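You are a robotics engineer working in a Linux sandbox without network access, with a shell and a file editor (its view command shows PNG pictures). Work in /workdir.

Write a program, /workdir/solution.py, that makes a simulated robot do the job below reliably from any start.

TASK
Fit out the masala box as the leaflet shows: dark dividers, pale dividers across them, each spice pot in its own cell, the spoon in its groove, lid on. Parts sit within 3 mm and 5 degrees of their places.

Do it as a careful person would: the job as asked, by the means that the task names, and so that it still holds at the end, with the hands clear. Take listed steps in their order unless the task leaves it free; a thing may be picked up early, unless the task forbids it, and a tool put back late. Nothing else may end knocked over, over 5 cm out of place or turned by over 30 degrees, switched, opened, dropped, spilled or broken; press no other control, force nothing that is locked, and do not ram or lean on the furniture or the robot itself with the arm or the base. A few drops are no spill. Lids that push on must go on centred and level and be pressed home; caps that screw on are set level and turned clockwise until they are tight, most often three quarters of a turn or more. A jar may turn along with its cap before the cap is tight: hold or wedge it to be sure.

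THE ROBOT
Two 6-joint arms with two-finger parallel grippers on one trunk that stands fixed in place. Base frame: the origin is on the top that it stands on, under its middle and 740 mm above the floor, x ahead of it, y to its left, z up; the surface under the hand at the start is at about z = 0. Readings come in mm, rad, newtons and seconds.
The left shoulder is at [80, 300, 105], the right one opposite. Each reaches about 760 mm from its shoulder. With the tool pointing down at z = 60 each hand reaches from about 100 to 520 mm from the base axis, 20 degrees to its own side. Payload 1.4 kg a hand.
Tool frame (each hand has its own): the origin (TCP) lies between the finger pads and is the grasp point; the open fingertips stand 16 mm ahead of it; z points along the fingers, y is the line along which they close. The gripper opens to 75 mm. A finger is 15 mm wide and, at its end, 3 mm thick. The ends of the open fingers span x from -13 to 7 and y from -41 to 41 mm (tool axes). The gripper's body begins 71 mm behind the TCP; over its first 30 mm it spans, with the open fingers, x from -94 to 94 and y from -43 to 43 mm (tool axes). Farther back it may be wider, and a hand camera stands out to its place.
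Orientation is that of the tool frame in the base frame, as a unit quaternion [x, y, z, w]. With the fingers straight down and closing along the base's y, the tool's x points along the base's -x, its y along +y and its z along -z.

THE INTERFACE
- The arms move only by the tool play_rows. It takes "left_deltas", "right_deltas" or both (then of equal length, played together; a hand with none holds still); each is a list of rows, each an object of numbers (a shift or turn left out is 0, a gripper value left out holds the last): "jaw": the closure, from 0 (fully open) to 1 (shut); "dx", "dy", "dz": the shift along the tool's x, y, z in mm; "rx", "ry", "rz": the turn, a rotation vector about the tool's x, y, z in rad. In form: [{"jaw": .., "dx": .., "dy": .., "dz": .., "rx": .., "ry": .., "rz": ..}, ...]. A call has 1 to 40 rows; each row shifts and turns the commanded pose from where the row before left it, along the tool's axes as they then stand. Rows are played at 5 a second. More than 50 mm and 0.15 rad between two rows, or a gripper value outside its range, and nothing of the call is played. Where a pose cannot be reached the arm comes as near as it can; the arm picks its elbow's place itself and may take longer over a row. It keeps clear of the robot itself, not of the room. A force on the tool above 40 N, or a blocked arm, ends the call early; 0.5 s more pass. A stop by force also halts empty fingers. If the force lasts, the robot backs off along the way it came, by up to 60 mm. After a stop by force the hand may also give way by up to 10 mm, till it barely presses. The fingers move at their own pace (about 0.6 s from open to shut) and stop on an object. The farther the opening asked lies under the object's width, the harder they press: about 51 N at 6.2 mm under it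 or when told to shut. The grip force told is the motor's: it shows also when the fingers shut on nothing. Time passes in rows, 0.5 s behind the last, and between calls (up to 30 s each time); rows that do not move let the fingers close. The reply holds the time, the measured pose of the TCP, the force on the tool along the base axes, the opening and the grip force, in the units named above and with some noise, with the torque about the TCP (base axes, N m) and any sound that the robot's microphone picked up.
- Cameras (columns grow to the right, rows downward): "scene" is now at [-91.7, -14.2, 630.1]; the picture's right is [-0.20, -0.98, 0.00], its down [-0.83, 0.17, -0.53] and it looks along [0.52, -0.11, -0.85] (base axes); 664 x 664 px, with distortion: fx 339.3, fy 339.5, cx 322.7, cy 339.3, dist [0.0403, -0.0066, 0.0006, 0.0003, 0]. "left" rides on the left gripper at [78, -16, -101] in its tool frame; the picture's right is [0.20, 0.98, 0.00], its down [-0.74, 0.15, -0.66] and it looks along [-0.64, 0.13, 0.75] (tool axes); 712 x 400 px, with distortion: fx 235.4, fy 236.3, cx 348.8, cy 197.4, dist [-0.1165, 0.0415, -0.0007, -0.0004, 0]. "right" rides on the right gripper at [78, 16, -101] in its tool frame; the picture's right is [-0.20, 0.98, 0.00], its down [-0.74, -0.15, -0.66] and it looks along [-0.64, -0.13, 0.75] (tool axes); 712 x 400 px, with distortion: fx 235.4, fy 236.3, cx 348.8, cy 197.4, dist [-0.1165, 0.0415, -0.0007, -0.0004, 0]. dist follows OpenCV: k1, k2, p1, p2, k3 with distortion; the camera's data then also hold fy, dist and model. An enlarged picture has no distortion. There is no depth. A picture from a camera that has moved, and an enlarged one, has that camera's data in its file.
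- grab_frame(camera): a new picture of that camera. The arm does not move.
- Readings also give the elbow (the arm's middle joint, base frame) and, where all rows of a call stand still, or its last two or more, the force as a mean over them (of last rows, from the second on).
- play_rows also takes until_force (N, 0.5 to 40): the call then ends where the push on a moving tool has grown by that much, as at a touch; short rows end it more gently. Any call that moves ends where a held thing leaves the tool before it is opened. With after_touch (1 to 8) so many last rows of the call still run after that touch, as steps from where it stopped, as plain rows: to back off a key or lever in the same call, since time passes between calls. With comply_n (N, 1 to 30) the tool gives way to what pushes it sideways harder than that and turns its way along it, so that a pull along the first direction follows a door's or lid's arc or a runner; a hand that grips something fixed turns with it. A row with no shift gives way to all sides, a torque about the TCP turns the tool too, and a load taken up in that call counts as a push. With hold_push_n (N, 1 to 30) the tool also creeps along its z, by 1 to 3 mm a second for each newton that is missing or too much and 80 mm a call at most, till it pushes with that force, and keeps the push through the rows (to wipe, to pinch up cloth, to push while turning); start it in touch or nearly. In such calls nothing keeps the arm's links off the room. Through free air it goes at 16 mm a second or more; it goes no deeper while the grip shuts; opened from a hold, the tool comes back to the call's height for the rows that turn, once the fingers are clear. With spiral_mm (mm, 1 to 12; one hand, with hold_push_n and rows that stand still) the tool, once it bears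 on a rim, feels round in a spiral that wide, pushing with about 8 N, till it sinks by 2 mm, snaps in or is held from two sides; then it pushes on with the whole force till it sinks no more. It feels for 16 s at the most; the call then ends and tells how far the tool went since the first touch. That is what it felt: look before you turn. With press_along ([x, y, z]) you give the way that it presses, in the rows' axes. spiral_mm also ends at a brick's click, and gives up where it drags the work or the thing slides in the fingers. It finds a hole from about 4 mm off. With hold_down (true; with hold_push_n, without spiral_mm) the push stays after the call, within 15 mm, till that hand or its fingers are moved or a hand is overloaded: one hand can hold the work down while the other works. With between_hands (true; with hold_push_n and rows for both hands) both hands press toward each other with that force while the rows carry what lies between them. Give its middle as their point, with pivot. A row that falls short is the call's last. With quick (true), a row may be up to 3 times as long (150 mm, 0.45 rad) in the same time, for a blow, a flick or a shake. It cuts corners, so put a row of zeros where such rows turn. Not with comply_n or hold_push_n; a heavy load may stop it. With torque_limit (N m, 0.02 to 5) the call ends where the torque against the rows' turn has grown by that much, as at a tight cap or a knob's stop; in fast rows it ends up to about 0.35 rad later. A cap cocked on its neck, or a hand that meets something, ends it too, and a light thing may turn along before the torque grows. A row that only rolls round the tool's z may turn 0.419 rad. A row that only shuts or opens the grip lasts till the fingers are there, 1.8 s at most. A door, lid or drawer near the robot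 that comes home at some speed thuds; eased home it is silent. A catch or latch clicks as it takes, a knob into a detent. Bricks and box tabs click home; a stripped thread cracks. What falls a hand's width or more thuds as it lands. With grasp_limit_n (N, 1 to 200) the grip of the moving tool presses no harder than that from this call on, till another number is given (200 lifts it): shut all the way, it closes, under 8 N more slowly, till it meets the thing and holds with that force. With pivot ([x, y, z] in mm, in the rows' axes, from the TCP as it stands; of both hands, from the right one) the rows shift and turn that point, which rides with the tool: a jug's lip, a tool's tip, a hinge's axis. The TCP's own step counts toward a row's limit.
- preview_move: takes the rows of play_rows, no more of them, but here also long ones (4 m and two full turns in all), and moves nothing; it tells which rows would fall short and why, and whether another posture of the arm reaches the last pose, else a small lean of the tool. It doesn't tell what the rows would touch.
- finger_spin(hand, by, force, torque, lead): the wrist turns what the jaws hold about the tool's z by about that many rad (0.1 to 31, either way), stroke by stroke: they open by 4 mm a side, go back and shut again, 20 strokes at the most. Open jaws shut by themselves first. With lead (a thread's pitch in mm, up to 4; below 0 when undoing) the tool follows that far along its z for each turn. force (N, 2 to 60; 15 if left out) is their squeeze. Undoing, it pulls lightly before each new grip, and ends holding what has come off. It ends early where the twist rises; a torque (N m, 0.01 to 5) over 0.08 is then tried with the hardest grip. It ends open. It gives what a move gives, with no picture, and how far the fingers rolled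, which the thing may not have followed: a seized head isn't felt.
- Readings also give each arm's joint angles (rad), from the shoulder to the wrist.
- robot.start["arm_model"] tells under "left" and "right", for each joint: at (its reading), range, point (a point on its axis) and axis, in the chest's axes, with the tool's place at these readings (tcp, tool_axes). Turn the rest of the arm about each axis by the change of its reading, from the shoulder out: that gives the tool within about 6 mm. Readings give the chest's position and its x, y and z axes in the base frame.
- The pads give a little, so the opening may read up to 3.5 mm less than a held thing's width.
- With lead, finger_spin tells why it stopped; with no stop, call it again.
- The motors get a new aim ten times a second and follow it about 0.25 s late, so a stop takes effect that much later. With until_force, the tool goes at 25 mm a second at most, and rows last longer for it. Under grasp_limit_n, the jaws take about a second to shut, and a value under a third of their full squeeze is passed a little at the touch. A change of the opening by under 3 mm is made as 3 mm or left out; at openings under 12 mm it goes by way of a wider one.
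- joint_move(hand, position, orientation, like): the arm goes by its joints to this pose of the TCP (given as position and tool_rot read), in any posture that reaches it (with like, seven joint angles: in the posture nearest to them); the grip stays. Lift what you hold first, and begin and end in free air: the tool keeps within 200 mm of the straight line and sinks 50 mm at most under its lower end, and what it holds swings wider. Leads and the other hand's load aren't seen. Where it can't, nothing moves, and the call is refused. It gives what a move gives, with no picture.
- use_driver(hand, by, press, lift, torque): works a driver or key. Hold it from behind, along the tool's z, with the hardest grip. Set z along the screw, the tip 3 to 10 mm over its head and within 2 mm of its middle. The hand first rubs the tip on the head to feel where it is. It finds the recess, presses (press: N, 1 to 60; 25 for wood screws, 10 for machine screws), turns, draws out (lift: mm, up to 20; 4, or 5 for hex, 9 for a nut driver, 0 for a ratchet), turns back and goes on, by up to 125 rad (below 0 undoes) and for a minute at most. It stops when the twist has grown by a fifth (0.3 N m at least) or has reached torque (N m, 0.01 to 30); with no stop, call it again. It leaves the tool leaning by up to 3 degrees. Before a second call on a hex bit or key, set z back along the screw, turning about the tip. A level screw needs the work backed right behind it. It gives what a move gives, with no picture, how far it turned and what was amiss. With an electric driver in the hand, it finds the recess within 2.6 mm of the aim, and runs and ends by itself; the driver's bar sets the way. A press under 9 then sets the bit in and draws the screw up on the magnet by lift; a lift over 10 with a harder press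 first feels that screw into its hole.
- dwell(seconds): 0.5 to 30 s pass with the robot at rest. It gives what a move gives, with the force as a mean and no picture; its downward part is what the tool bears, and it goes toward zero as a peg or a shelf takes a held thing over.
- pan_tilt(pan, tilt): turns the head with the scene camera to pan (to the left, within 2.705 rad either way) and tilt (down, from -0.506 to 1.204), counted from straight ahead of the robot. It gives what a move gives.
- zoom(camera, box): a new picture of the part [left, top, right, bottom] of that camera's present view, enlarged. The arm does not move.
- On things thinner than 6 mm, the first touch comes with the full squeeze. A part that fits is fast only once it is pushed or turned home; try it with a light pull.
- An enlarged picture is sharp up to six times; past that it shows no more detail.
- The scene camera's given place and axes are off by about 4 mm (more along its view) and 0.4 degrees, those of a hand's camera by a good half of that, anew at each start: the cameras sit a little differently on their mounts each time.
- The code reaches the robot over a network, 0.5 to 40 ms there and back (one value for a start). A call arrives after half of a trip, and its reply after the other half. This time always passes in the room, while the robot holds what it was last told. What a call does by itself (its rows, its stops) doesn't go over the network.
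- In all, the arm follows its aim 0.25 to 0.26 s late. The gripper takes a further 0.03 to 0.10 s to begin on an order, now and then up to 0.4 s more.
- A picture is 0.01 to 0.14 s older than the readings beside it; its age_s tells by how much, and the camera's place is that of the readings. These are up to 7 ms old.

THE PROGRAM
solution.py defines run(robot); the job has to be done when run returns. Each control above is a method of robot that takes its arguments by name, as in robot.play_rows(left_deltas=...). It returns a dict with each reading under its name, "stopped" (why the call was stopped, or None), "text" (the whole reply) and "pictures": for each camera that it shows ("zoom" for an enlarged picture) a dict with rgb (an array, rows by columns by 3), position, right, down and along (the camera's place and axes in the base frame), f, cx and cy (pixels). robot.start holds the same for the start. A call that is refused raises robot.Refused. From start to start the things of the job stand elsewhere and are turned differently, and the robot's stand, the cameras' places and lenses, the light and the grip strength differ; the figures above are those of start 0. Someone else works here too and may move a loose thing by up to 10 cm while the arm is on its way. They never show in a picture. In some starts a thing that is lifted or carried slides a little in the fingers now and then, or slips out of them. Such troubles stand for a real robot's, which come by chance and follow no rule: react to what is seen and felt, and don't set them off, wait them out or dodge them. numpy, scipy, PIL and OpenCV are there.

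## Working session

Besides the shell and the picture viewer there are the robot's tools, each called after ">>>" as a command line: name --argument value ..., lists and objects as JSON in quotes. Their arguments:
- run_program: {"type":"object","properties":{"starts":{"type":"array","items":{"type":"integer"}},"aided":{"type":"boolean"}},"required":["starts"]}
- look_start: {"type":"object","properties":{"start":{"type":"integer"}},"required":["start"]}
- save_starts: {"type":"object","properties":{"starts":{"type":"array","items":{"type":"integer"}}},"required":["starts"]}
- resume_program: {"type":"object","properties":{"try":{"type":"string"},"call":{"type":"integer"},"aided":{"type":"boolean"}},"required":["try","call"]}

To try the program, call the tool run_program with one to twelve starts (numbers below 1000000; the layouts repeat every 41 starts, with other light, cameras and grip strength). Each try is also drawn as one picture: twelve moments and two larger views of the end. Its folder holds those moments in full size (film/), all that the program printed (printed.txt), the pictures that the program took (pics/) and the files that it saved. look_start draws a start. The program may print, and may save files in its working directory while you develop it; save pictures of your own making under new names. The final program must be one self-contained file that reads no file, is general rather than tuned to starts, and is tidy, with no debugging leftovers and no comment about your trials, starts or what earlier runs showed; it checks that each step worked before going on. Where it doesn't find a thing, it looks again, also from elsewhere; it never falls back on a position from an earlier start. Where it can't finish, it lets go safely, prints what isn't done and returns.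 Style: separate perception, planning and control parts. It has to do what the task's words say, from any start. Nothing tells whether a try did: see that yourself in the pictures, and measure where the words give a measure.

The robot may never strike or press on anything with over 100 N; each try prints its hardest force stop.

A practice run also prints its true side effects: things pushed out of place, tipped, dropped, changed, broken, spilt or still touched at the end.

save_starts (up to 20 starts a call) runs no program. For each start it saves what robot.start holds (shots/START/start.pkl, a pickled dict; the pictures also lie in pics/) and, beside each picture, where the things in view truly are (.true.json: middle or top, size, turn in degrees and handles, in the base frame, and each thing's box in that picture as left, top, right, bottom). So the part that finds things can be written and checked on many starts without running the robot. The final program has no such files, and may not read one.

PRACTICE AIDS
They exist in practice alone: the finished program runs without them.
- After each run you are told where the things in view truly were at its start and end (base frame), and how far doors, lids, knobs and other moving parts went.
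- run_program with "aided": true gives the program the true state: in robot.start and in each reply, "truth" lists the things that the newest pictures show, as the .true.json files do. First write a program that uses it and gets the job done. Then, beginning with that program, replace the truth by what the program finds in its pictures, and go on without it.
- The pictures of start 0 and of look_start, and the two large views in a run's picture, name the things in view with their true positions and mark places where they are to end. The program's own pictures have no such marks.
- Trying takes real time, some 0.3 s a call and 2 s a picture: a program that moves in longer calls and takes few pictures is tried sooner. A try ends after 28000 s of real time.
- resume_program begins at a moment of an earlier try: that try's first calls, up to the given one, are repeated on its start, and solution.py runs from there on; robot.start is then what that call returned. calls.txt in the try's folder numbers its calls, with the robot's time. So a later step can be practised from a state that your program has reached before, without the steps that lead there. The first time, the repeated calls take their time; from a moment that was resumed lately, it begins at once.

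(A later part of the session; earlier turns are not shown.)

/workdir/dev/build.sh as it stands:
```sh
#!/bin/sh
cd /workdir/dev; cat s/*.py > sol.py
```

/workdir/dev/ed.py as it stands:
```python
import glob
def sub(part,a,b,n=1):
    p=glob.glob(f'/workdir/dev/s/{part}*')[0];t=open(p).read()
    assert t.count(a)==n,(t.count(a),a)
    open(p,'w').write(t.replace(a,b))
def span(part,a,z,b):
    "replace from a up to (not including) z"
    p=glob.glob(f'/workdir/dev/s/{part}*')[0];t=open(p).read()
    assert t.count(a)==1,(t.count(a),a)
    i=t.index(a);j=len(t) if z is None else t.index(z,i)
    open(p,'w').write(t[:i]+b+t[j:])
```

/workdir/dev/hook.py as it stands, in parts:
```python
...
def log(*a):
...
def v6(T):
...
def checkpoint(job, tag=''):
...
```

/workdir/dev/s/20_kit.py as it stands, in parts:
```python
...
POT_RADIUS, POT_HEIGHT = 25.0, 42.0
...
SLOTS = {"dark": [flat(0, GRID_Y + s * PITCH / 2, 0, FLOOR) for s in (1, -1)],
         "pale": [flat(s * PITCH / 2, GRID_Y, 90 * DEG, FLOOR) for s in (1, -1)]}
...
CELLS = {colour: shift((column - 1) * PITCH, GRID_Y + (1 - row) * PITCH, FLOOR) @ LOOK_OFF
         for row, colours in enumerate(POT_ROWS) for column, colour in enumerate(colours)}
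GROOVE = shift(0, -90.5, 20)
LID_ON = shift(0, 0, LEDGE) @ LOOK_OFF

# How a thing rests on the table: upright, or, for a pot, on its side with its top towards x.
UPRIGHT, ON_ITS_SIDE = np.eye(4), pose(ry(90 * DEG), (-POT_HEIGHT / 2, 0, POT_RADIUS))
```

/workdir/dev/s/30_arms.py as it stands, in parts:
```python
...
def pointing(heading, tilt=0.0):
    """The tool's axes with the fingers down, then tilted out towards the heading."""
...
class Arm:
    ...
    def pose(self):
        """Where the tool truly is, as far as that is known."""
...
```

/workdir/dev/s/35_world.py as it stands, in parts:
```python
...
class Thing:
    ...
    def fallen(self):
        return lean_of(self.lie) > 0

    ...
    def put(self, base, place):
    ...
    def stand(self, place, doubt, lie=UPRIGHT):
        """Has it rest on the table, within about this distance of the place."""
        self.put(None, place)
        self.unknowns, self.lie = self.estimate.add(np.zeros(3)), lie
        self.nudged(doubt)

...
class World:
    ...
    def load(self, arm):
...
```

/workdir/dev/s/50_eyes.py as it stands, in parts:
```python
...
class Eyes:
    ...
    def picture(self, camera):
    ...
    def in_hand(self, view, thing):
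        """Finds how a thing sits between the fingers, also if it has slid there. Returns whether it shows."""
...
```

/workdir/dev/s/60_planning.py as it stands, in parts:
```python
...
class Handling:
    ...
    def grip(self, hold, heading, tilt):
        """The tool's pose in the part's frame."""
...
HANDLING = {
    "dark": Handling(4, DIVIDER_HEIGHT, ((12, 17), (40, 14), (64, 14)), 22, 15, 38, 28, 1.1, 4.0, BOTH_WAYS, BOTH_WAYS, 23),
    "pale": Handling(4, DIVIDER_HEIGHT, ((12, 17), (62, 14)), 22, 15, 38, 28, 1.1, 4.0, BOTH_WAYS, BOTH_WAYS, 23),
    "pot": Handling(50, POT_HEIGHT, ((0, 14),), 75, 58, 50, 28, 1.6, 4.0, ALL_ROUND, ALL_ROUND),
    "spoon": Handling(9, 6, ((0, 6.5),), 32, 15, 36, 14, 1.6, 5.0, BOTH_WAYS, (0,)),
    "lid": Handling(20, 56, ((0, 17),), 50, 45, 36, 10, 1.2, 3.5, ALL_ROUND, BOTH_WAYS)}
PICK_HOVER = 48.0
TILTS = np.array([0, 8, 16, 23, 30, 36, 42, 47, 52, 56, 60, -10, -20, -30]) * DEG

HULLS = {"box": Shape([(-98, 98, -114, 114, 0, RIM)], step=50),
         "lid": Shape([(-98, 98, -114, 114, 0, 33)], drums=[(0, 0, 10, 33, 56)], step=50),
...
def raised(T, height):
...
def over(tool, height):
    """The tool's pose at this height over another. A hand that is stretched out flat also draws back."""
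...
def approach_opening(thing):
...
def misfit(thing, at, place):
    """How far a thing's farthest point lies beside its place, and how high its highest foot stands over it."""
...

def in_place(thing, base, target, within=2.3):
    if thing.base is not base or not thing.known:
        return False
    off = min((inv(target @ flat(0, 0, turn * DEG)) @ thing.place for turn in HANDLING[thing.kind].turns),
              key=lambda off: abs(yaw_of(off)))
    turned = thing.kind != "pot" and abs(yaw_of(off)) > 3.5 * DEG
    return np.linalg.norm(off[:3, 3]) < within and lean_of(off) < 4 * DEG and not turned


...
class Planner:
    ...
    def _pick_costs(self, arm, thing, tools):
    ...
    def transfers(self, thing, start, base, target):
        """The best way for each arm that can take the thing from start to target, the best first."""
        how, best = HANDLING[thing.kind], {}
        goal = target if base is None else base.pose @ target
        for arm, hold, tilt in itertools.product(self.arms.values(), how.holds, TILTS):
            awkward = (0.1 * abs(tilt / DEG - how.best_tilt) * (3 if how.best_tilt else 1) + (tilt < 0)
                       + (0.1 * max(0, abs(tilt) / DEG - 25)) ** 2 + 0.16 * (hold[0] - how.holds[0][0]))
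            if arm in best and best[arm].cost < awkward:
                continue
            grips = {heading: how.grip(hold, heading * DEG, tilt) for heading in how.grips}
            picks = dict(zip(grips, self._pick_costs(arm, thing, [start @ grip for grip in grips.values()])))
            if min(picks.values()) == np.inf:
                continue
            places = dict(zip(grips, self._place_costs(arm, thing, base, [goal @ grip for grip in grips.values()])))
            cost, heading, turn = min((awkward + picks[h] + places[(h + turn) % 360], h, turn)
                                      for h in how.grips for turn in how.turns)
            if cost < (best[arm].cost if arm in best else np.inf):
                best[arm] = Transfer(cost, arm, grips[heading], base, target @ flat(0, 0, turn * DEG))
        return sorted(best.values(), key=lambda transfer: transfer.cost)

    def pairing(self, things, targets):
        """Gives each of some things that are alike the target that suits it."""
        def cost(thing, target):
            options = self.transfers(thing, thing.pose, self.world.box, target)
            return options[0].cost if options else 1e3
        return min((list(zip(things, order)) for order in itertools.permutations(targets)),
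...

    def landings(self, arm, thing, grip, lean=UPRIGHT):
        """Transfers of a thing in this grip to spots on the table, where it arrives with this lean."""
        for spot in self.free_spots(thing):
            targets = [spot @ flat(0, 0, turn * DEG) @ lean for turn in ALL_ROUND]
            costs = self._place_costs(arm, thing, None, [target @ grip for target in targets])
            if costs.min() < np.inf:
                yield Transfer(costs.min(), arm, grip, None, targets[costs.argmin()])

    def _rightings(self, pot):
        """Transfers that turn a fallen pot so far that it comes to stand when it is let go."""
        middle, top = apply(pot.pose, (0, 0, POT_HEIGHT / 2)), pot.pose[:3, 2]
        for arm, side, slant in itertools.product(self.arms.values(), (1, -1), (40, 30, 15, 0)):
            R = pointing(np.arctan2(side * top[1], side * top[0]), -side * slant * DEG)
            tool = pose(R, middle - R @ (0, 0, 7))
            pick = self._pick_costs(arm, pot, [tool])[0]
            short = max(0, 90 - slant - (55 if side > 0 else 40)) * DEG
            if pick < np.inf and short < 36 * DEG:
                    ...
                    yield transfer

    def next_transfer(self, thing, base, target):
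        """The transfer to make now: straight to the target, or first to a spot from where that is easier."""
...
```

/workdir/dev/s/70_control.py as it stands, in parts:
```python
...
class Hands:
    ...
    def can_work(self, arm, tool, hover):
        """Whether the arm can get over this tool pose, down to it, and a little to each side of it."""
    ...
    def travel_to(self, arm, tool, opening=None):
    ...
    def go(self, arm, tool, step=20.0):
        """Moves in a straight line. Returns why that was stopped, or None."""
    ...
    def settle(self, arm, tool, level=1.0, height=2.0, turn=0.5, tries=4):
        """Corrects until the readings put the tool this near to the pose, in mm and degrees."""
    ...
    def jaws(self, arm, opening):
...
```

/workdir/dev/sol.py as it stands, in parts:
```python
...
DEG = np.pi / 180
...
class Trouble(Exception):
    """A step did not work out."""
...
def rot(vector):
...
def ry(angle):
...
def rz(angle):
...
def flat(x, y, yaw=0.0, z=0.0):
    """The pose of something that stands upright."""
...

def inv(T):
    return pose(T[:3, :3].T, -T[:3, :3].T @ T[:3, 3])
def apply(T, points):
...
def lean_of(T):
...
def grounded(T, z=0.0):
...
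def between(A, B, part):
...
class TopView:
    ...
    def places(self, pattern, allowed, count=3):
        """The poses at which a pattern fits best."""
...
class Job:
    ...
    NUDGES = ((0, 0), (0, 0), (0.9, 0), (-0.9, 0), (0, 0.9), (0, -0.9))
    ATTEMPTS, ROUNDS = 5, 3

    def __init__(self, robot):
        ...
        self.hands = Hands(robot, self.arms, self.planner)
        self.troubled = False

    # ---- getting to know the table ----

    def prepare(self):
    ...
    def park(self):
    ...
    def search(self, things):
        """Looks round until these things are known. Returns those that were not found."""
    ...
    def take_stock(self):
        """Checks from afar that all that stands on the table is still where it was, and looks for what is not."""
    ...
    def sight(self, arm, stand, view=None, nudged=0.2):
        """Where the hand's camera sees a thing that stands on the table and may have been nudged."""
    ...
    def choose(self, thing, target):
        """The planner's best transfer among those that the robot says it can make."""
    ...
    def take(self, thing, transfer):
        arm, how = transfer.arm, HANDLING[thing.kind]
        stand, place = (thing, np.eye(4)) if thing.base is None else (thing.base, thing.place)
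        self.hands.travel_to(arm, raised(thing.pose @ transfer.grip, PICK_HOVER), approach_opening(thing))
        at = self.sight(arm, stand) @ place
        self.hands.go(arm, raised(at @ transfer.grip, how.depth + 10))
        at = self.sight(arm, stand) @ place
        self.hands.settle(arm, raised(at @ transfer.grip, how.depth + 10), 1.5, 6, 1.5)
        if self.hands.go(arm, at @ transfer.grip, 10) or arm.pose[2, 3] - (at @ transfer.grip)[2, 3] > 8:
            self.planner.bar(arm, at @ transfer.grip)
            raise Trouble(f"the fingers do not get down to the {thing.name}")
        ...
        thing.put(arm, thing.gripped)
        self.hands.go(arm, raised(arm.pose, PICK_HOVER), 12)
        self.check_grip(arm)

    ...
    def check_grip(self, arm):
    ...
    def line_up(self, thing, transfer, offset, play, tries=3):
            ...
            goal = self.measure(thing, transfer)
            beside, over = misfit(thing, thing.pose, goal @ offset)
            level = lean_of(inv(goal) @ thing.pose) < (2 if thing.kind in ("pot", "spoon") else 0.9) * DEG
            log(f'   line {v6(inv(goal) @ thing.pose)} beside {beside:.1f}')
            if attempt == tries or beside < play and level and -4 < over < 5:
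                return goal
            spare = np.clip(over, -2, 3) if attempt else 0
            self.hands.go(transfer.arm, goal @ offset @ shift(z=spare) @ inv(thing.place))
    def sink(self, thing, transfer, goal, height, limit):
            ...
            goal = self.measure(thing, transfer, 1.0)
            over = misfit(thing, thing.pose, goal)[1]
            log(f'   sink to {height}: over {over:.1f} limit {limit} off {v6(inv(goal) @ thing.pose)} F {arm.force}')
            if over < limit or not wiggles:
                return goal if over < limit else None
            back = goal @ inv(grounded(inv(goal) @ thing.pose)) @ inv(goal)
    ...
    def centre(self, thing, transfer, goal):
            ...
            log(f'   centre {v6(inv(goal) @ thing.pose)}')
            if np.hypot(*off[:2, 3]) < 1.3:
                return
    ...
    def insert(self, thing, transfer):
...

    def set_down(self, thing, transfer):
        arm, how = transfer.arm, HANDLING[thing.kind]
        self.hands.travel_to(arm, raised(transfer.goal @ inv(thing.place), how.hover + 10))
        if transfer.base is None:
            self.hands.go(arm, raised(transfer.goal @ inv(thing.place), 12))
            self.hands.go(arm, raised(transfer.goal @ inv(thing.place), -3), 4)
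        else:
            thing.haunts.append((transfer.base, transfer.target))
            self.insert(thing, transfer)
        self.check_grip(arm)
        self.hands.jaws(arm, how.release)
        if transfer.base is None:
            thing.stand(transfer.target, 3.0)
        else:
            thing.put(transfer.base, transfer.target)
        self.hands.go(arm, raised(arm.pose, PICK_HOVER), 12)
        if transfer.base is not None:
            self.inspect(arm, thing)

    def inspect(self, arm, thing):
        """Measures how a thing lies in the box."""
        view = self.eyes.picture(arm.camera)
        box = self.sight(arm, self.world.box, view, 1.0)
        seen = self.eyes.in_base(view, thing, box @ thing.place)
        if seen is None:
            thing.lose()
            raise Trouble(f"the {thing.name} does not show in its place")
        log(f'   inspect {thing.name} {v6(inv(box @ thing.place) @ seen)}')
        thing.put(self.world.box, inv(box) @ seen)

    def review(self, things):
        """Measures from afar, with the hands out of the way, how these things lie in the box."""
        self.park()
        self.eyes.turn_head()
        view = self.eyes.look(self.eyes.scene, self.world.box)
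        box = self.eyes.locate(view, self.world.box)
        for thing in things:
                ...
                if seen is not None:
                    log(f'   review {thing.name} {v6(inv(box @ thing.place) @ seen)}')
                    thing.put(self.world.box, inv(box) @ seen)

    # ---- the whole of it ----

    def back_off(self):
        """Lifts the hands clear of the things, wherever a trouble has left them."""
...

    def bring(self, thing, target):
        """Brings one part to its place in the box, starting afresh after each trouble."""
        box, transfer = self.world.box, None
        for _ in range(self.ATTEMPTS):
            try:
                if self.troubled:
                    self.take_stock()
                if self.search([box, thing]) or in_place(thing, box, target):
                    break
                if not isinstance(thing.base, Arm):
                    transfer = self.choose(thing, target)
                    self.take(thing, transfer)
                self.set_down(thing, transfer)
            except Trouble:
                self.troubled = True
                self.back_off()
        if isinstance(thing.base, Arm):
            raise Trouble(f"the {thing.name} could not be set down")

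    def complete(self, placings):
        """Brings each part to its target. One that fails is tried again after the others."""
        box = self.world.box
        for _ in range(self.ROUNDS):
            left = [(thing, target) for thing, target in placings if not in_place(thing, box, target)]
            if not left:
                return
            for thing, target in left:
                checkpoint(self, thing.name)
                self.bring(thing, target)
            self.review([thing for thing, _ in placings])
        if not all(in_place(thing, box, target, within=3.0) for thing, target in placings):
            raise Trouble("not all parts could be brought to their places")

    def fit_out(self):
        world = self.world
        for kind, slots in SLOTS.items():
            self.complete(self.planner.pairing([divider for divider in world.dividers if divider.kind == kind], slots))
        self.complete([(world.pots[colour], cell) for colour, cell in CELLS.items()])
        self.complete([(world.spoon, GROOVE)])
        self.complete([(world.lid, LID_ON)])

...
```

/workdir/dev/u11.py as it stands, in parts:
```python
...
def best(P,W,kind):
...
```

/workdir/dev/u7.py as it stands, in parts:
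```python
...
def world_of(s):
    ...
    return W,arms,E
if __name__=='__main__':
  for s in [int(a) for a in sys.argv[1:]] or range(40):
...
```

```bash
cd /workdir/dev; cat > e2.py <<'E'
from ed import *
sub('20','''
# How a thing rests on the table: upright, or, for a pot, on its side with its top towards x.
UPRIGHT, ON_ITS_SIDE = np.eye(4), pose(ry(90 * DEG), (-POT_HEIGHT / 2, 0, POT_RADIUS))
''','')
sub('10','''def inv(T):''','''UPRIGHT = flat(0, 0)


def inv(T):''')
sub('35','return lean_of(self.lie) > 0','return lean_of(self.lie) > 15 * DEG')
sub('35','''        """Has it rest on the table, within about this distance of the place."""''','''        """Has it rest within about this distance of a place on the table; lie is its pose over that place."""''')
span('60','''        middle, top = apply(pot.pose''','''    def next_transfer''','''        middle, top, lean = apply(pot.pose, (0, 0, POT_HEIGHT / 2)), pot.pose[:3, 2], lean_of(pot.pose)
        azimuth = np.arctan2(top[1], top[0])
        for arm, slant, (side, flattest) in itertools.product(self.arms.values(), (40, 30, 15, 0), ((1, 55), (-1, 40))):
            R = pointing(azimuth + (side < 0) * np.pi, -side * slant * DEG)
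            tool, short = pose(R, middle - R @ (0, 0, 7)), max(0, lean - (slant + flattest) * DEG)
            pick = self._pick_costs(arm, pot, [tool])[0]
            if pick < np.inf and short < 37 * DEG:
                lie = pose(rot(rz(azimuth)[:, 1] * (short - lean)) @ pot.pose[:3, :3], (0, 0, POT_RADIUS * np.sin(short)))
                for transfer in itertools.islice(self.landings(arm, pot, inv(pot.pose) @ tool, lie), 4):
                    transfer.cost += pick + 15 * short
                    yield transfer

''')
sub('60','''    def landings(self, arm, thing, grip, lean=UPRIGHT):
        """Transfers of a thing in this grip to spots on the table, where it arrives with this lean."""''','''    def landings(self, arm, thing, grip, lie=UPRIGHT):
        """Transfers of a thing in this grip to spots on the table; lie is the pose over the spot at which it is let go."""''')
sub('60','flat(0, 0, turn * DEG) @ lean for','flat(0, 0, turn * DEG) @ lie for')
sub('60','''        def cost(thing, target):
            options = self.transfers(thing, thing.pose, self.world.box, target)
''','''        def cost(thing, target):
            options = thing.known and self.transfers(thing, thing.pose, self.world.box, target)
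''')
# job
span('80','''        arm, how = transfer.arm, HANDLING[thing.kind]
        stand, place''','''        if self.hands.go(arm, at @''','''        arm, how = transfer.arm, HANDLING[thing.kind]
        stand, place = (thing, UPRIGHT) if thing.base is None else (thing.base, thing.place)
        near = how.holds[0][1] + 10
        self.hands.travel_to(arm, over(thing.pose @ transfer.grip, PICK_HOVER), approach_opening(thing))
        at = self.sight(arm, stand) @ place
        self.hands.go(arm, over(at @ transfer.grip, near))
        at = self.sight(arm, stand) @ place
        self.hands.settle(arm, over(at @ transfer.grip, near), 1.5, 6, 1.5)
''')
sub('80','''        self.hands.go(arm, raised(arm.pose, PICK_HOVER), 12)
        self.check_grip''','''        self.hands.go(arm, over(arm.pose, PICK_HOVER), 12)
        self.check_grip''')
sub('80','if np.hypot(*off[:2, 3]) < 1.3:','if np.hypot(*off[:2, 3]) < 1.1:')
for a,b in (('beside, over = misfit','beside, above = misfit'),('-4 < over < 5','-4 < above < 5'),('np.clip(over, -2, 3)','np.clip(above, -2, 3)'),
  ('over = misfit(thing, thing.pose, goal)[1]','above = misfit(thing, thing.pose, goal)[1]'),('over {over:.1f}','over {above:.1f}'),('if over < limit or not','if above < limit or not'),('goal if over < limit','goal if above < limit')): sub('80',a,b)
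span('80','''    def set_down(self''','''    def inspect''','''    def set_down(self, thing, transfer):
        """Puts what the hand holds into the box."""
        arm, how = transfer.arm, HANDLING[thing.kind]
        self.hands.travel_to(arm, over(transfer.goal @ inv(thing.place), how.hover + 10))
        thing.haunts.append((transfer.base, transfer.target))
        self.insert(thing, transfer)
        self.check_grip(arm)
        self.hands.jaws(arm, how.release)
        thing.put(transfer.base, transfer.target)
        self.hands.go(arm, over(arm.pose, PICK_HOVER), 12)
        self.inspect(arm, thing)

    def set_aside(self, thing, transfer):
        """Puts what the hand holds on the table."""
        arm, how = transfer.arm, HANDLING[thing.kind]
        self.hands.travel_to(arm, over(transfer.goal @ inv(thing.place), how.hover + 10))
        self.check_grip(arm)
        self.eyes.in_hand(self.eyes.picture(arm.camera), thing)
        tool = transfer.goal @ inv(thing.place)
        self.hands.go(arm, over(tool, 12))
        self.hands.settle(arm, over(tool, 12), 3, 3, 2)
        self.hands.go(arm, raised(tool, -3), 4)
        self.check_grip(arm)
        self.hands.jaws(arm, how.approach)
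        thing.stand(grounded(transfer.goal), 3 + 15 * lean_of(transfer.goal))
        self.hands.go(arm, over(arm.pose, PICK_HOVER), 12)

    def unload(self, arm):
        """Sets the hand's load on any free spot."""
        thing = self.world.load(arm)
        for transfer in itertools.islice(self.planner.landings(arm, thing, inv(thing.place)), 8):
            if self.hands.can_work(arm, transfer.goal @ transfer.grip, PICK_HOVER):
                return self.set_aside(thing, transfer)
        raise Trouble(f"there is no room to put down the {thing.name}")

''')
sub('80','''                    log(f'   review {thing.name} {v6(inv(box @ thing.place) @ seen)}')
                    thing.put(self.world.box, inv(box) @ seen)
''','''                    log(f'   review {thing.name} {v6(inv(box @ thing.place) @ seen)}')
                    place = inv(box) @ seen
                    agree = np.linalg.norm(place[:3, 3] - thing.place[:3, 3]) < 2.5 and lean_of(thing.place) < 3 * DEG
                    thing.put(self.world.box, between(thing.place, place, 0.6) if agree else place)
''')
span('80','''    def bring(self''',None,'''    def bring(self, thing, target):
        """Brings one part to its place in the box, starting afresh after each trouble."""
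        box, transfer, failures, within = self.world.box, None, 0, CLOSE
        for _ in range(self.ATTEMPTS):
            try:
                if self.troubled:
                    self.take_stock()
                if self.search([box, thing]) or in_place(thing, box, target, within):
                    break
                if not isinstance(thing.base, Arm):
                    transfer, failures, within = self.choose(thing, target), 0, ROUGHLY
                    self.take(thing, transfer)
                if failures > 1 and thing.kind in ("pot", "lid"):
                    self.unload(transfer.arm)
                elif transfer.base is None:
                    self.set_aside(thing, transfer)
                else:
                    self.set_down(thing, transfer)
            except Trouble:
                self.troubled, failures = True, failures + 1
                self.back_off()
        if isinstance(thing.base, Arm):
            raise Trouble(f"the {thing.name} could not be set down")

    def complete(self, placings):
        """Brings each part to its target. One that fails is tried again after the others."""
        box = self.world.box
        self.targets.update(placings)
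        for _ in range(self.ROUNDS):
            left = [(thing, target) for thing, target in placings if not in_place(thing, box, target, CLOSE)]
            if not left:
                return
            for thing, target in left:
                checkpoint(self, thing.name)
                self.bring(thing, target)
            self.review([thing for thing, _ in placings])
        if not all(in_place(thing, box, target, ROUGHLY) for thing, target in placings):
            raise Trouble("not all parts could be brought to their places")

    def fit_out(self):
        """The leaflet's steps, in their order."""
        world = self.world
        for kind, slots in SLOTS.items():
            if self.search([world.box, world.rack]):
                raise Trouble("the box or the divider rack cannot be found")
            self.complete(self.planner.pairing([divider for divider in world.dividers if divider.kind == kind], slots))
        self.complete([(world.pots[colour], cell) for colour, cell in CELLS.items()])
        self.complete([(world.spoon, GROOVE)])
        self.complete([(world.lid, LID_ON)])

    def clear_hands(self):
        """Puts down what a hand still holds and takes both hands out of the way."""
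        for _ in range(3):
            try:
                for arm in self.arms.values():
                    if self.world.load(arm):
                        self.unload(arm)
                return self.park()
            except Trouble:
                self.back_off()
        print("The hands could not be cleared.")

    def undone(self):
        """The names of the parts that are not in their places."""
        return [thing.name for thing in self.world.things if thing.kind in HANDLING
                and not (thing in self.targets and in_place(thing, self.world.box, self.targets[thing], ALLOWED))]


def run(robot):
    job = Job(robot)
    try:
        job.prepare()
        job.fit_out()
    except Trouble as trouble:
        print(f"Stopped: {trouble}.")
        job.back_off()
    job.clear_hands()
    undone = job.undone()
    print(f"Not in place: {', '.join(undone)}." if undone else "The masala box is fitted out.")
''')
sub('80','        self.troubled = False\n\n    # ---- getting','        self.troubled, self.targets = False, {}\n\n    # ---- getting')
sub('80','ATTEMPTS, ROUNDS = 5, 3','ATTEMPTS, ROUNDS = 7, 3')
sub('60','def in_place(thing, base, target, within=2.3):','def in_place(thing, base, target, within):')
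sub('60','PICK_HOVER = 48.0\n','''PICK_HOVER = 48.0
# How near to its place a part has to be: by the task, to be left alone for good, and to be left until the next review.
ALLOWED, CLOSE, ROUGHLY = 3.0, 2.3, 4.5
''')
E
python3 e2.py; sh build.sh; cat > u13.py <<'E'
from u7 import *
from multiprocessing import Pool
def plan(W,arms,o):
    P=Planner(W,arms);bad=0;t0=time.time()
    jobs=[]
    for k in SLOTS: jobs+=P.pairing([d for d in W.dividers if d.kind==k],SLOTS[k])
    jobs+=[(W.pots[c],CELLS[c]) for c in CELLS]+[(W.spoon,GROOVE),(W.lid,LID_ON)]
    for th,tg in jobs:
        if not th.known: continue
        for k in range(3):
            try: t=P.next_transfer(th,W.box,tg)
            except Trouble: o+=f' {th.name}:XXX';bad=1;break
            if t.cost>7: o+=f" {th.name.split()[0]}:{t.arm.hand[0]}{np.degrees(np.arcsin(-t.grip[2,0])):.0f}({t.cost:.0f})"+(f'@{abs(t.grip[0,3]):.0f}' if th.kind in SLOTS else '')+('>' if t.base is None else '')
            th.put(t.base,t.target)
            if t.base is not None: break
        th.put(W.box,tg)
    return o
def one(s):
    W,arms,E=world_of(s);return plan(W,arms,f'{s}:')
if __name__=='__main__':
    with Pool(2) as p: print(' | '.join(x for x in p.map(one,[int(a) for a in sys.argv[1:]] or range(40)) if len(x)>4))
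E
time OMP_NUM_THREADS=1 python3 u13.py
```

```text
0: brown:r8(8) | 2: yellow:l0(7) pink:l30(7) | 3: red:l42(11) black:r30(7) white:l30(8) beige:l30(8) | 4: white:l0(10)> brown:r8(11) beige:l42(11) | 5: white:l0(10)> brown:r8(9) beige:r36(8) | 6: red:l-10(7) | 7: brown:r8(9) | 8: dark:l36(8)@13 brown:r8(9) | 9: yellow:l36(11) | 10: yellow:r-10(10) white:l36(10) brown:r8(8) pink:l30(8) | 11: brown:r8(7) pink:l36(10)> beige:r36(8) | 12: red:l60(28) white:l52(19)> brown:r23(8) | 13: white:r30(9) | 14: white:l30(8) beige:r30(9) | 15: spoon:l-10(9) | 16: yellow:r-20(9) white:l30(8) brown:r8(9) beige:l30(8) | 17: yellow:r-10(9) green:r-20(12) brown:r8(9) | 18: brown:l30(9) pink:l0(8) | 19: black:l42(8) beige:l30(10)> | 20: white:l36(10) brown:l23(8) beige:l0(10)> | 21: dark:l36(12)@41 white:l30(8) beige:l30(9) | 22: white:l36(9) brown:r8(11) pink:l30(8) beige:l36(11) | 23: yellow:r-20(9) white:l30(8) beige:l30(8) | 24: brown:r8(8) | 25: pink:l36(8) spoon:l0(8) | 26: green:l23(7) | 27: orange:l0(8) | 29: white:l42(11) | 30: brown:r8(10) | 31: brown:r8(9) beige:r36(8) | 33: brown:r8(9) | 34: red:l47(11) white:l42(12) pink:l30(8) | 35: spoon:r42(10) | 36: yellow:l42(10) | 37: brown:l23(10) pink:l30(8) beige:l30(8) | 38: yellow:l30(8) | 39: beige:l30(8)
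real	1m48.268s
user	3m27.813s
sys	0m3.610s
```

```bash
cd /workdir/dev; cat > e3.py <<'E'
from ed import *
sub('60','''            if arm in best and best[arm].cost < awkward:
''','''            if arm in best and best[arm].cost < awkward or base is not None and tilt > FLATTEST_IN_BOX:
''')
sub('60','-10, -20, -30]) * DEG\n','-10, -20, -30]) * DEG\nFLATTEST_IN_BOX = 45 * DEG    # a flatter hand has its camera too low to see into the box\n')
E
python3 e3.py; sh build.sh; OMP_NUM_THREADS=1 python3 u13.py 12 34; python3 mk.py; cat mk.py
```

```text
12: red:l60(33)> white:l52(19)> brown:r23(8) | 34: red:l0(7)> white:l42(12) pink:l30(8)
# usage: mk.py [experiment.py] [run_dir call]   -> writes /workdir/solution.py (development build)
import sys,glob,base64,zlib
src=''.join(open(f).read() for f in sorted(glob.glob('/workdir/dev/s/*.py')))
open('/workdir/dev/sol.py','w').write(src)
out=src+open('/workdir/dev/hook.py').read()
if len(sys.argv)>1: out+='\n'+open(sys.argv[1]).read()
if len(sys.argv)>3:
    b=open(f'/workdir/runs/{sys.argv[2]}/state_{sys.argv[3]}.bin','rb').read()
    out+=f"\nSTATE={base64.b64encode(zlib.compress(b)).decode()!r},{sys.argv[3]}\n"
compile(out,'s','exec');open('/workdir/solution.py','w').write(out)
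```

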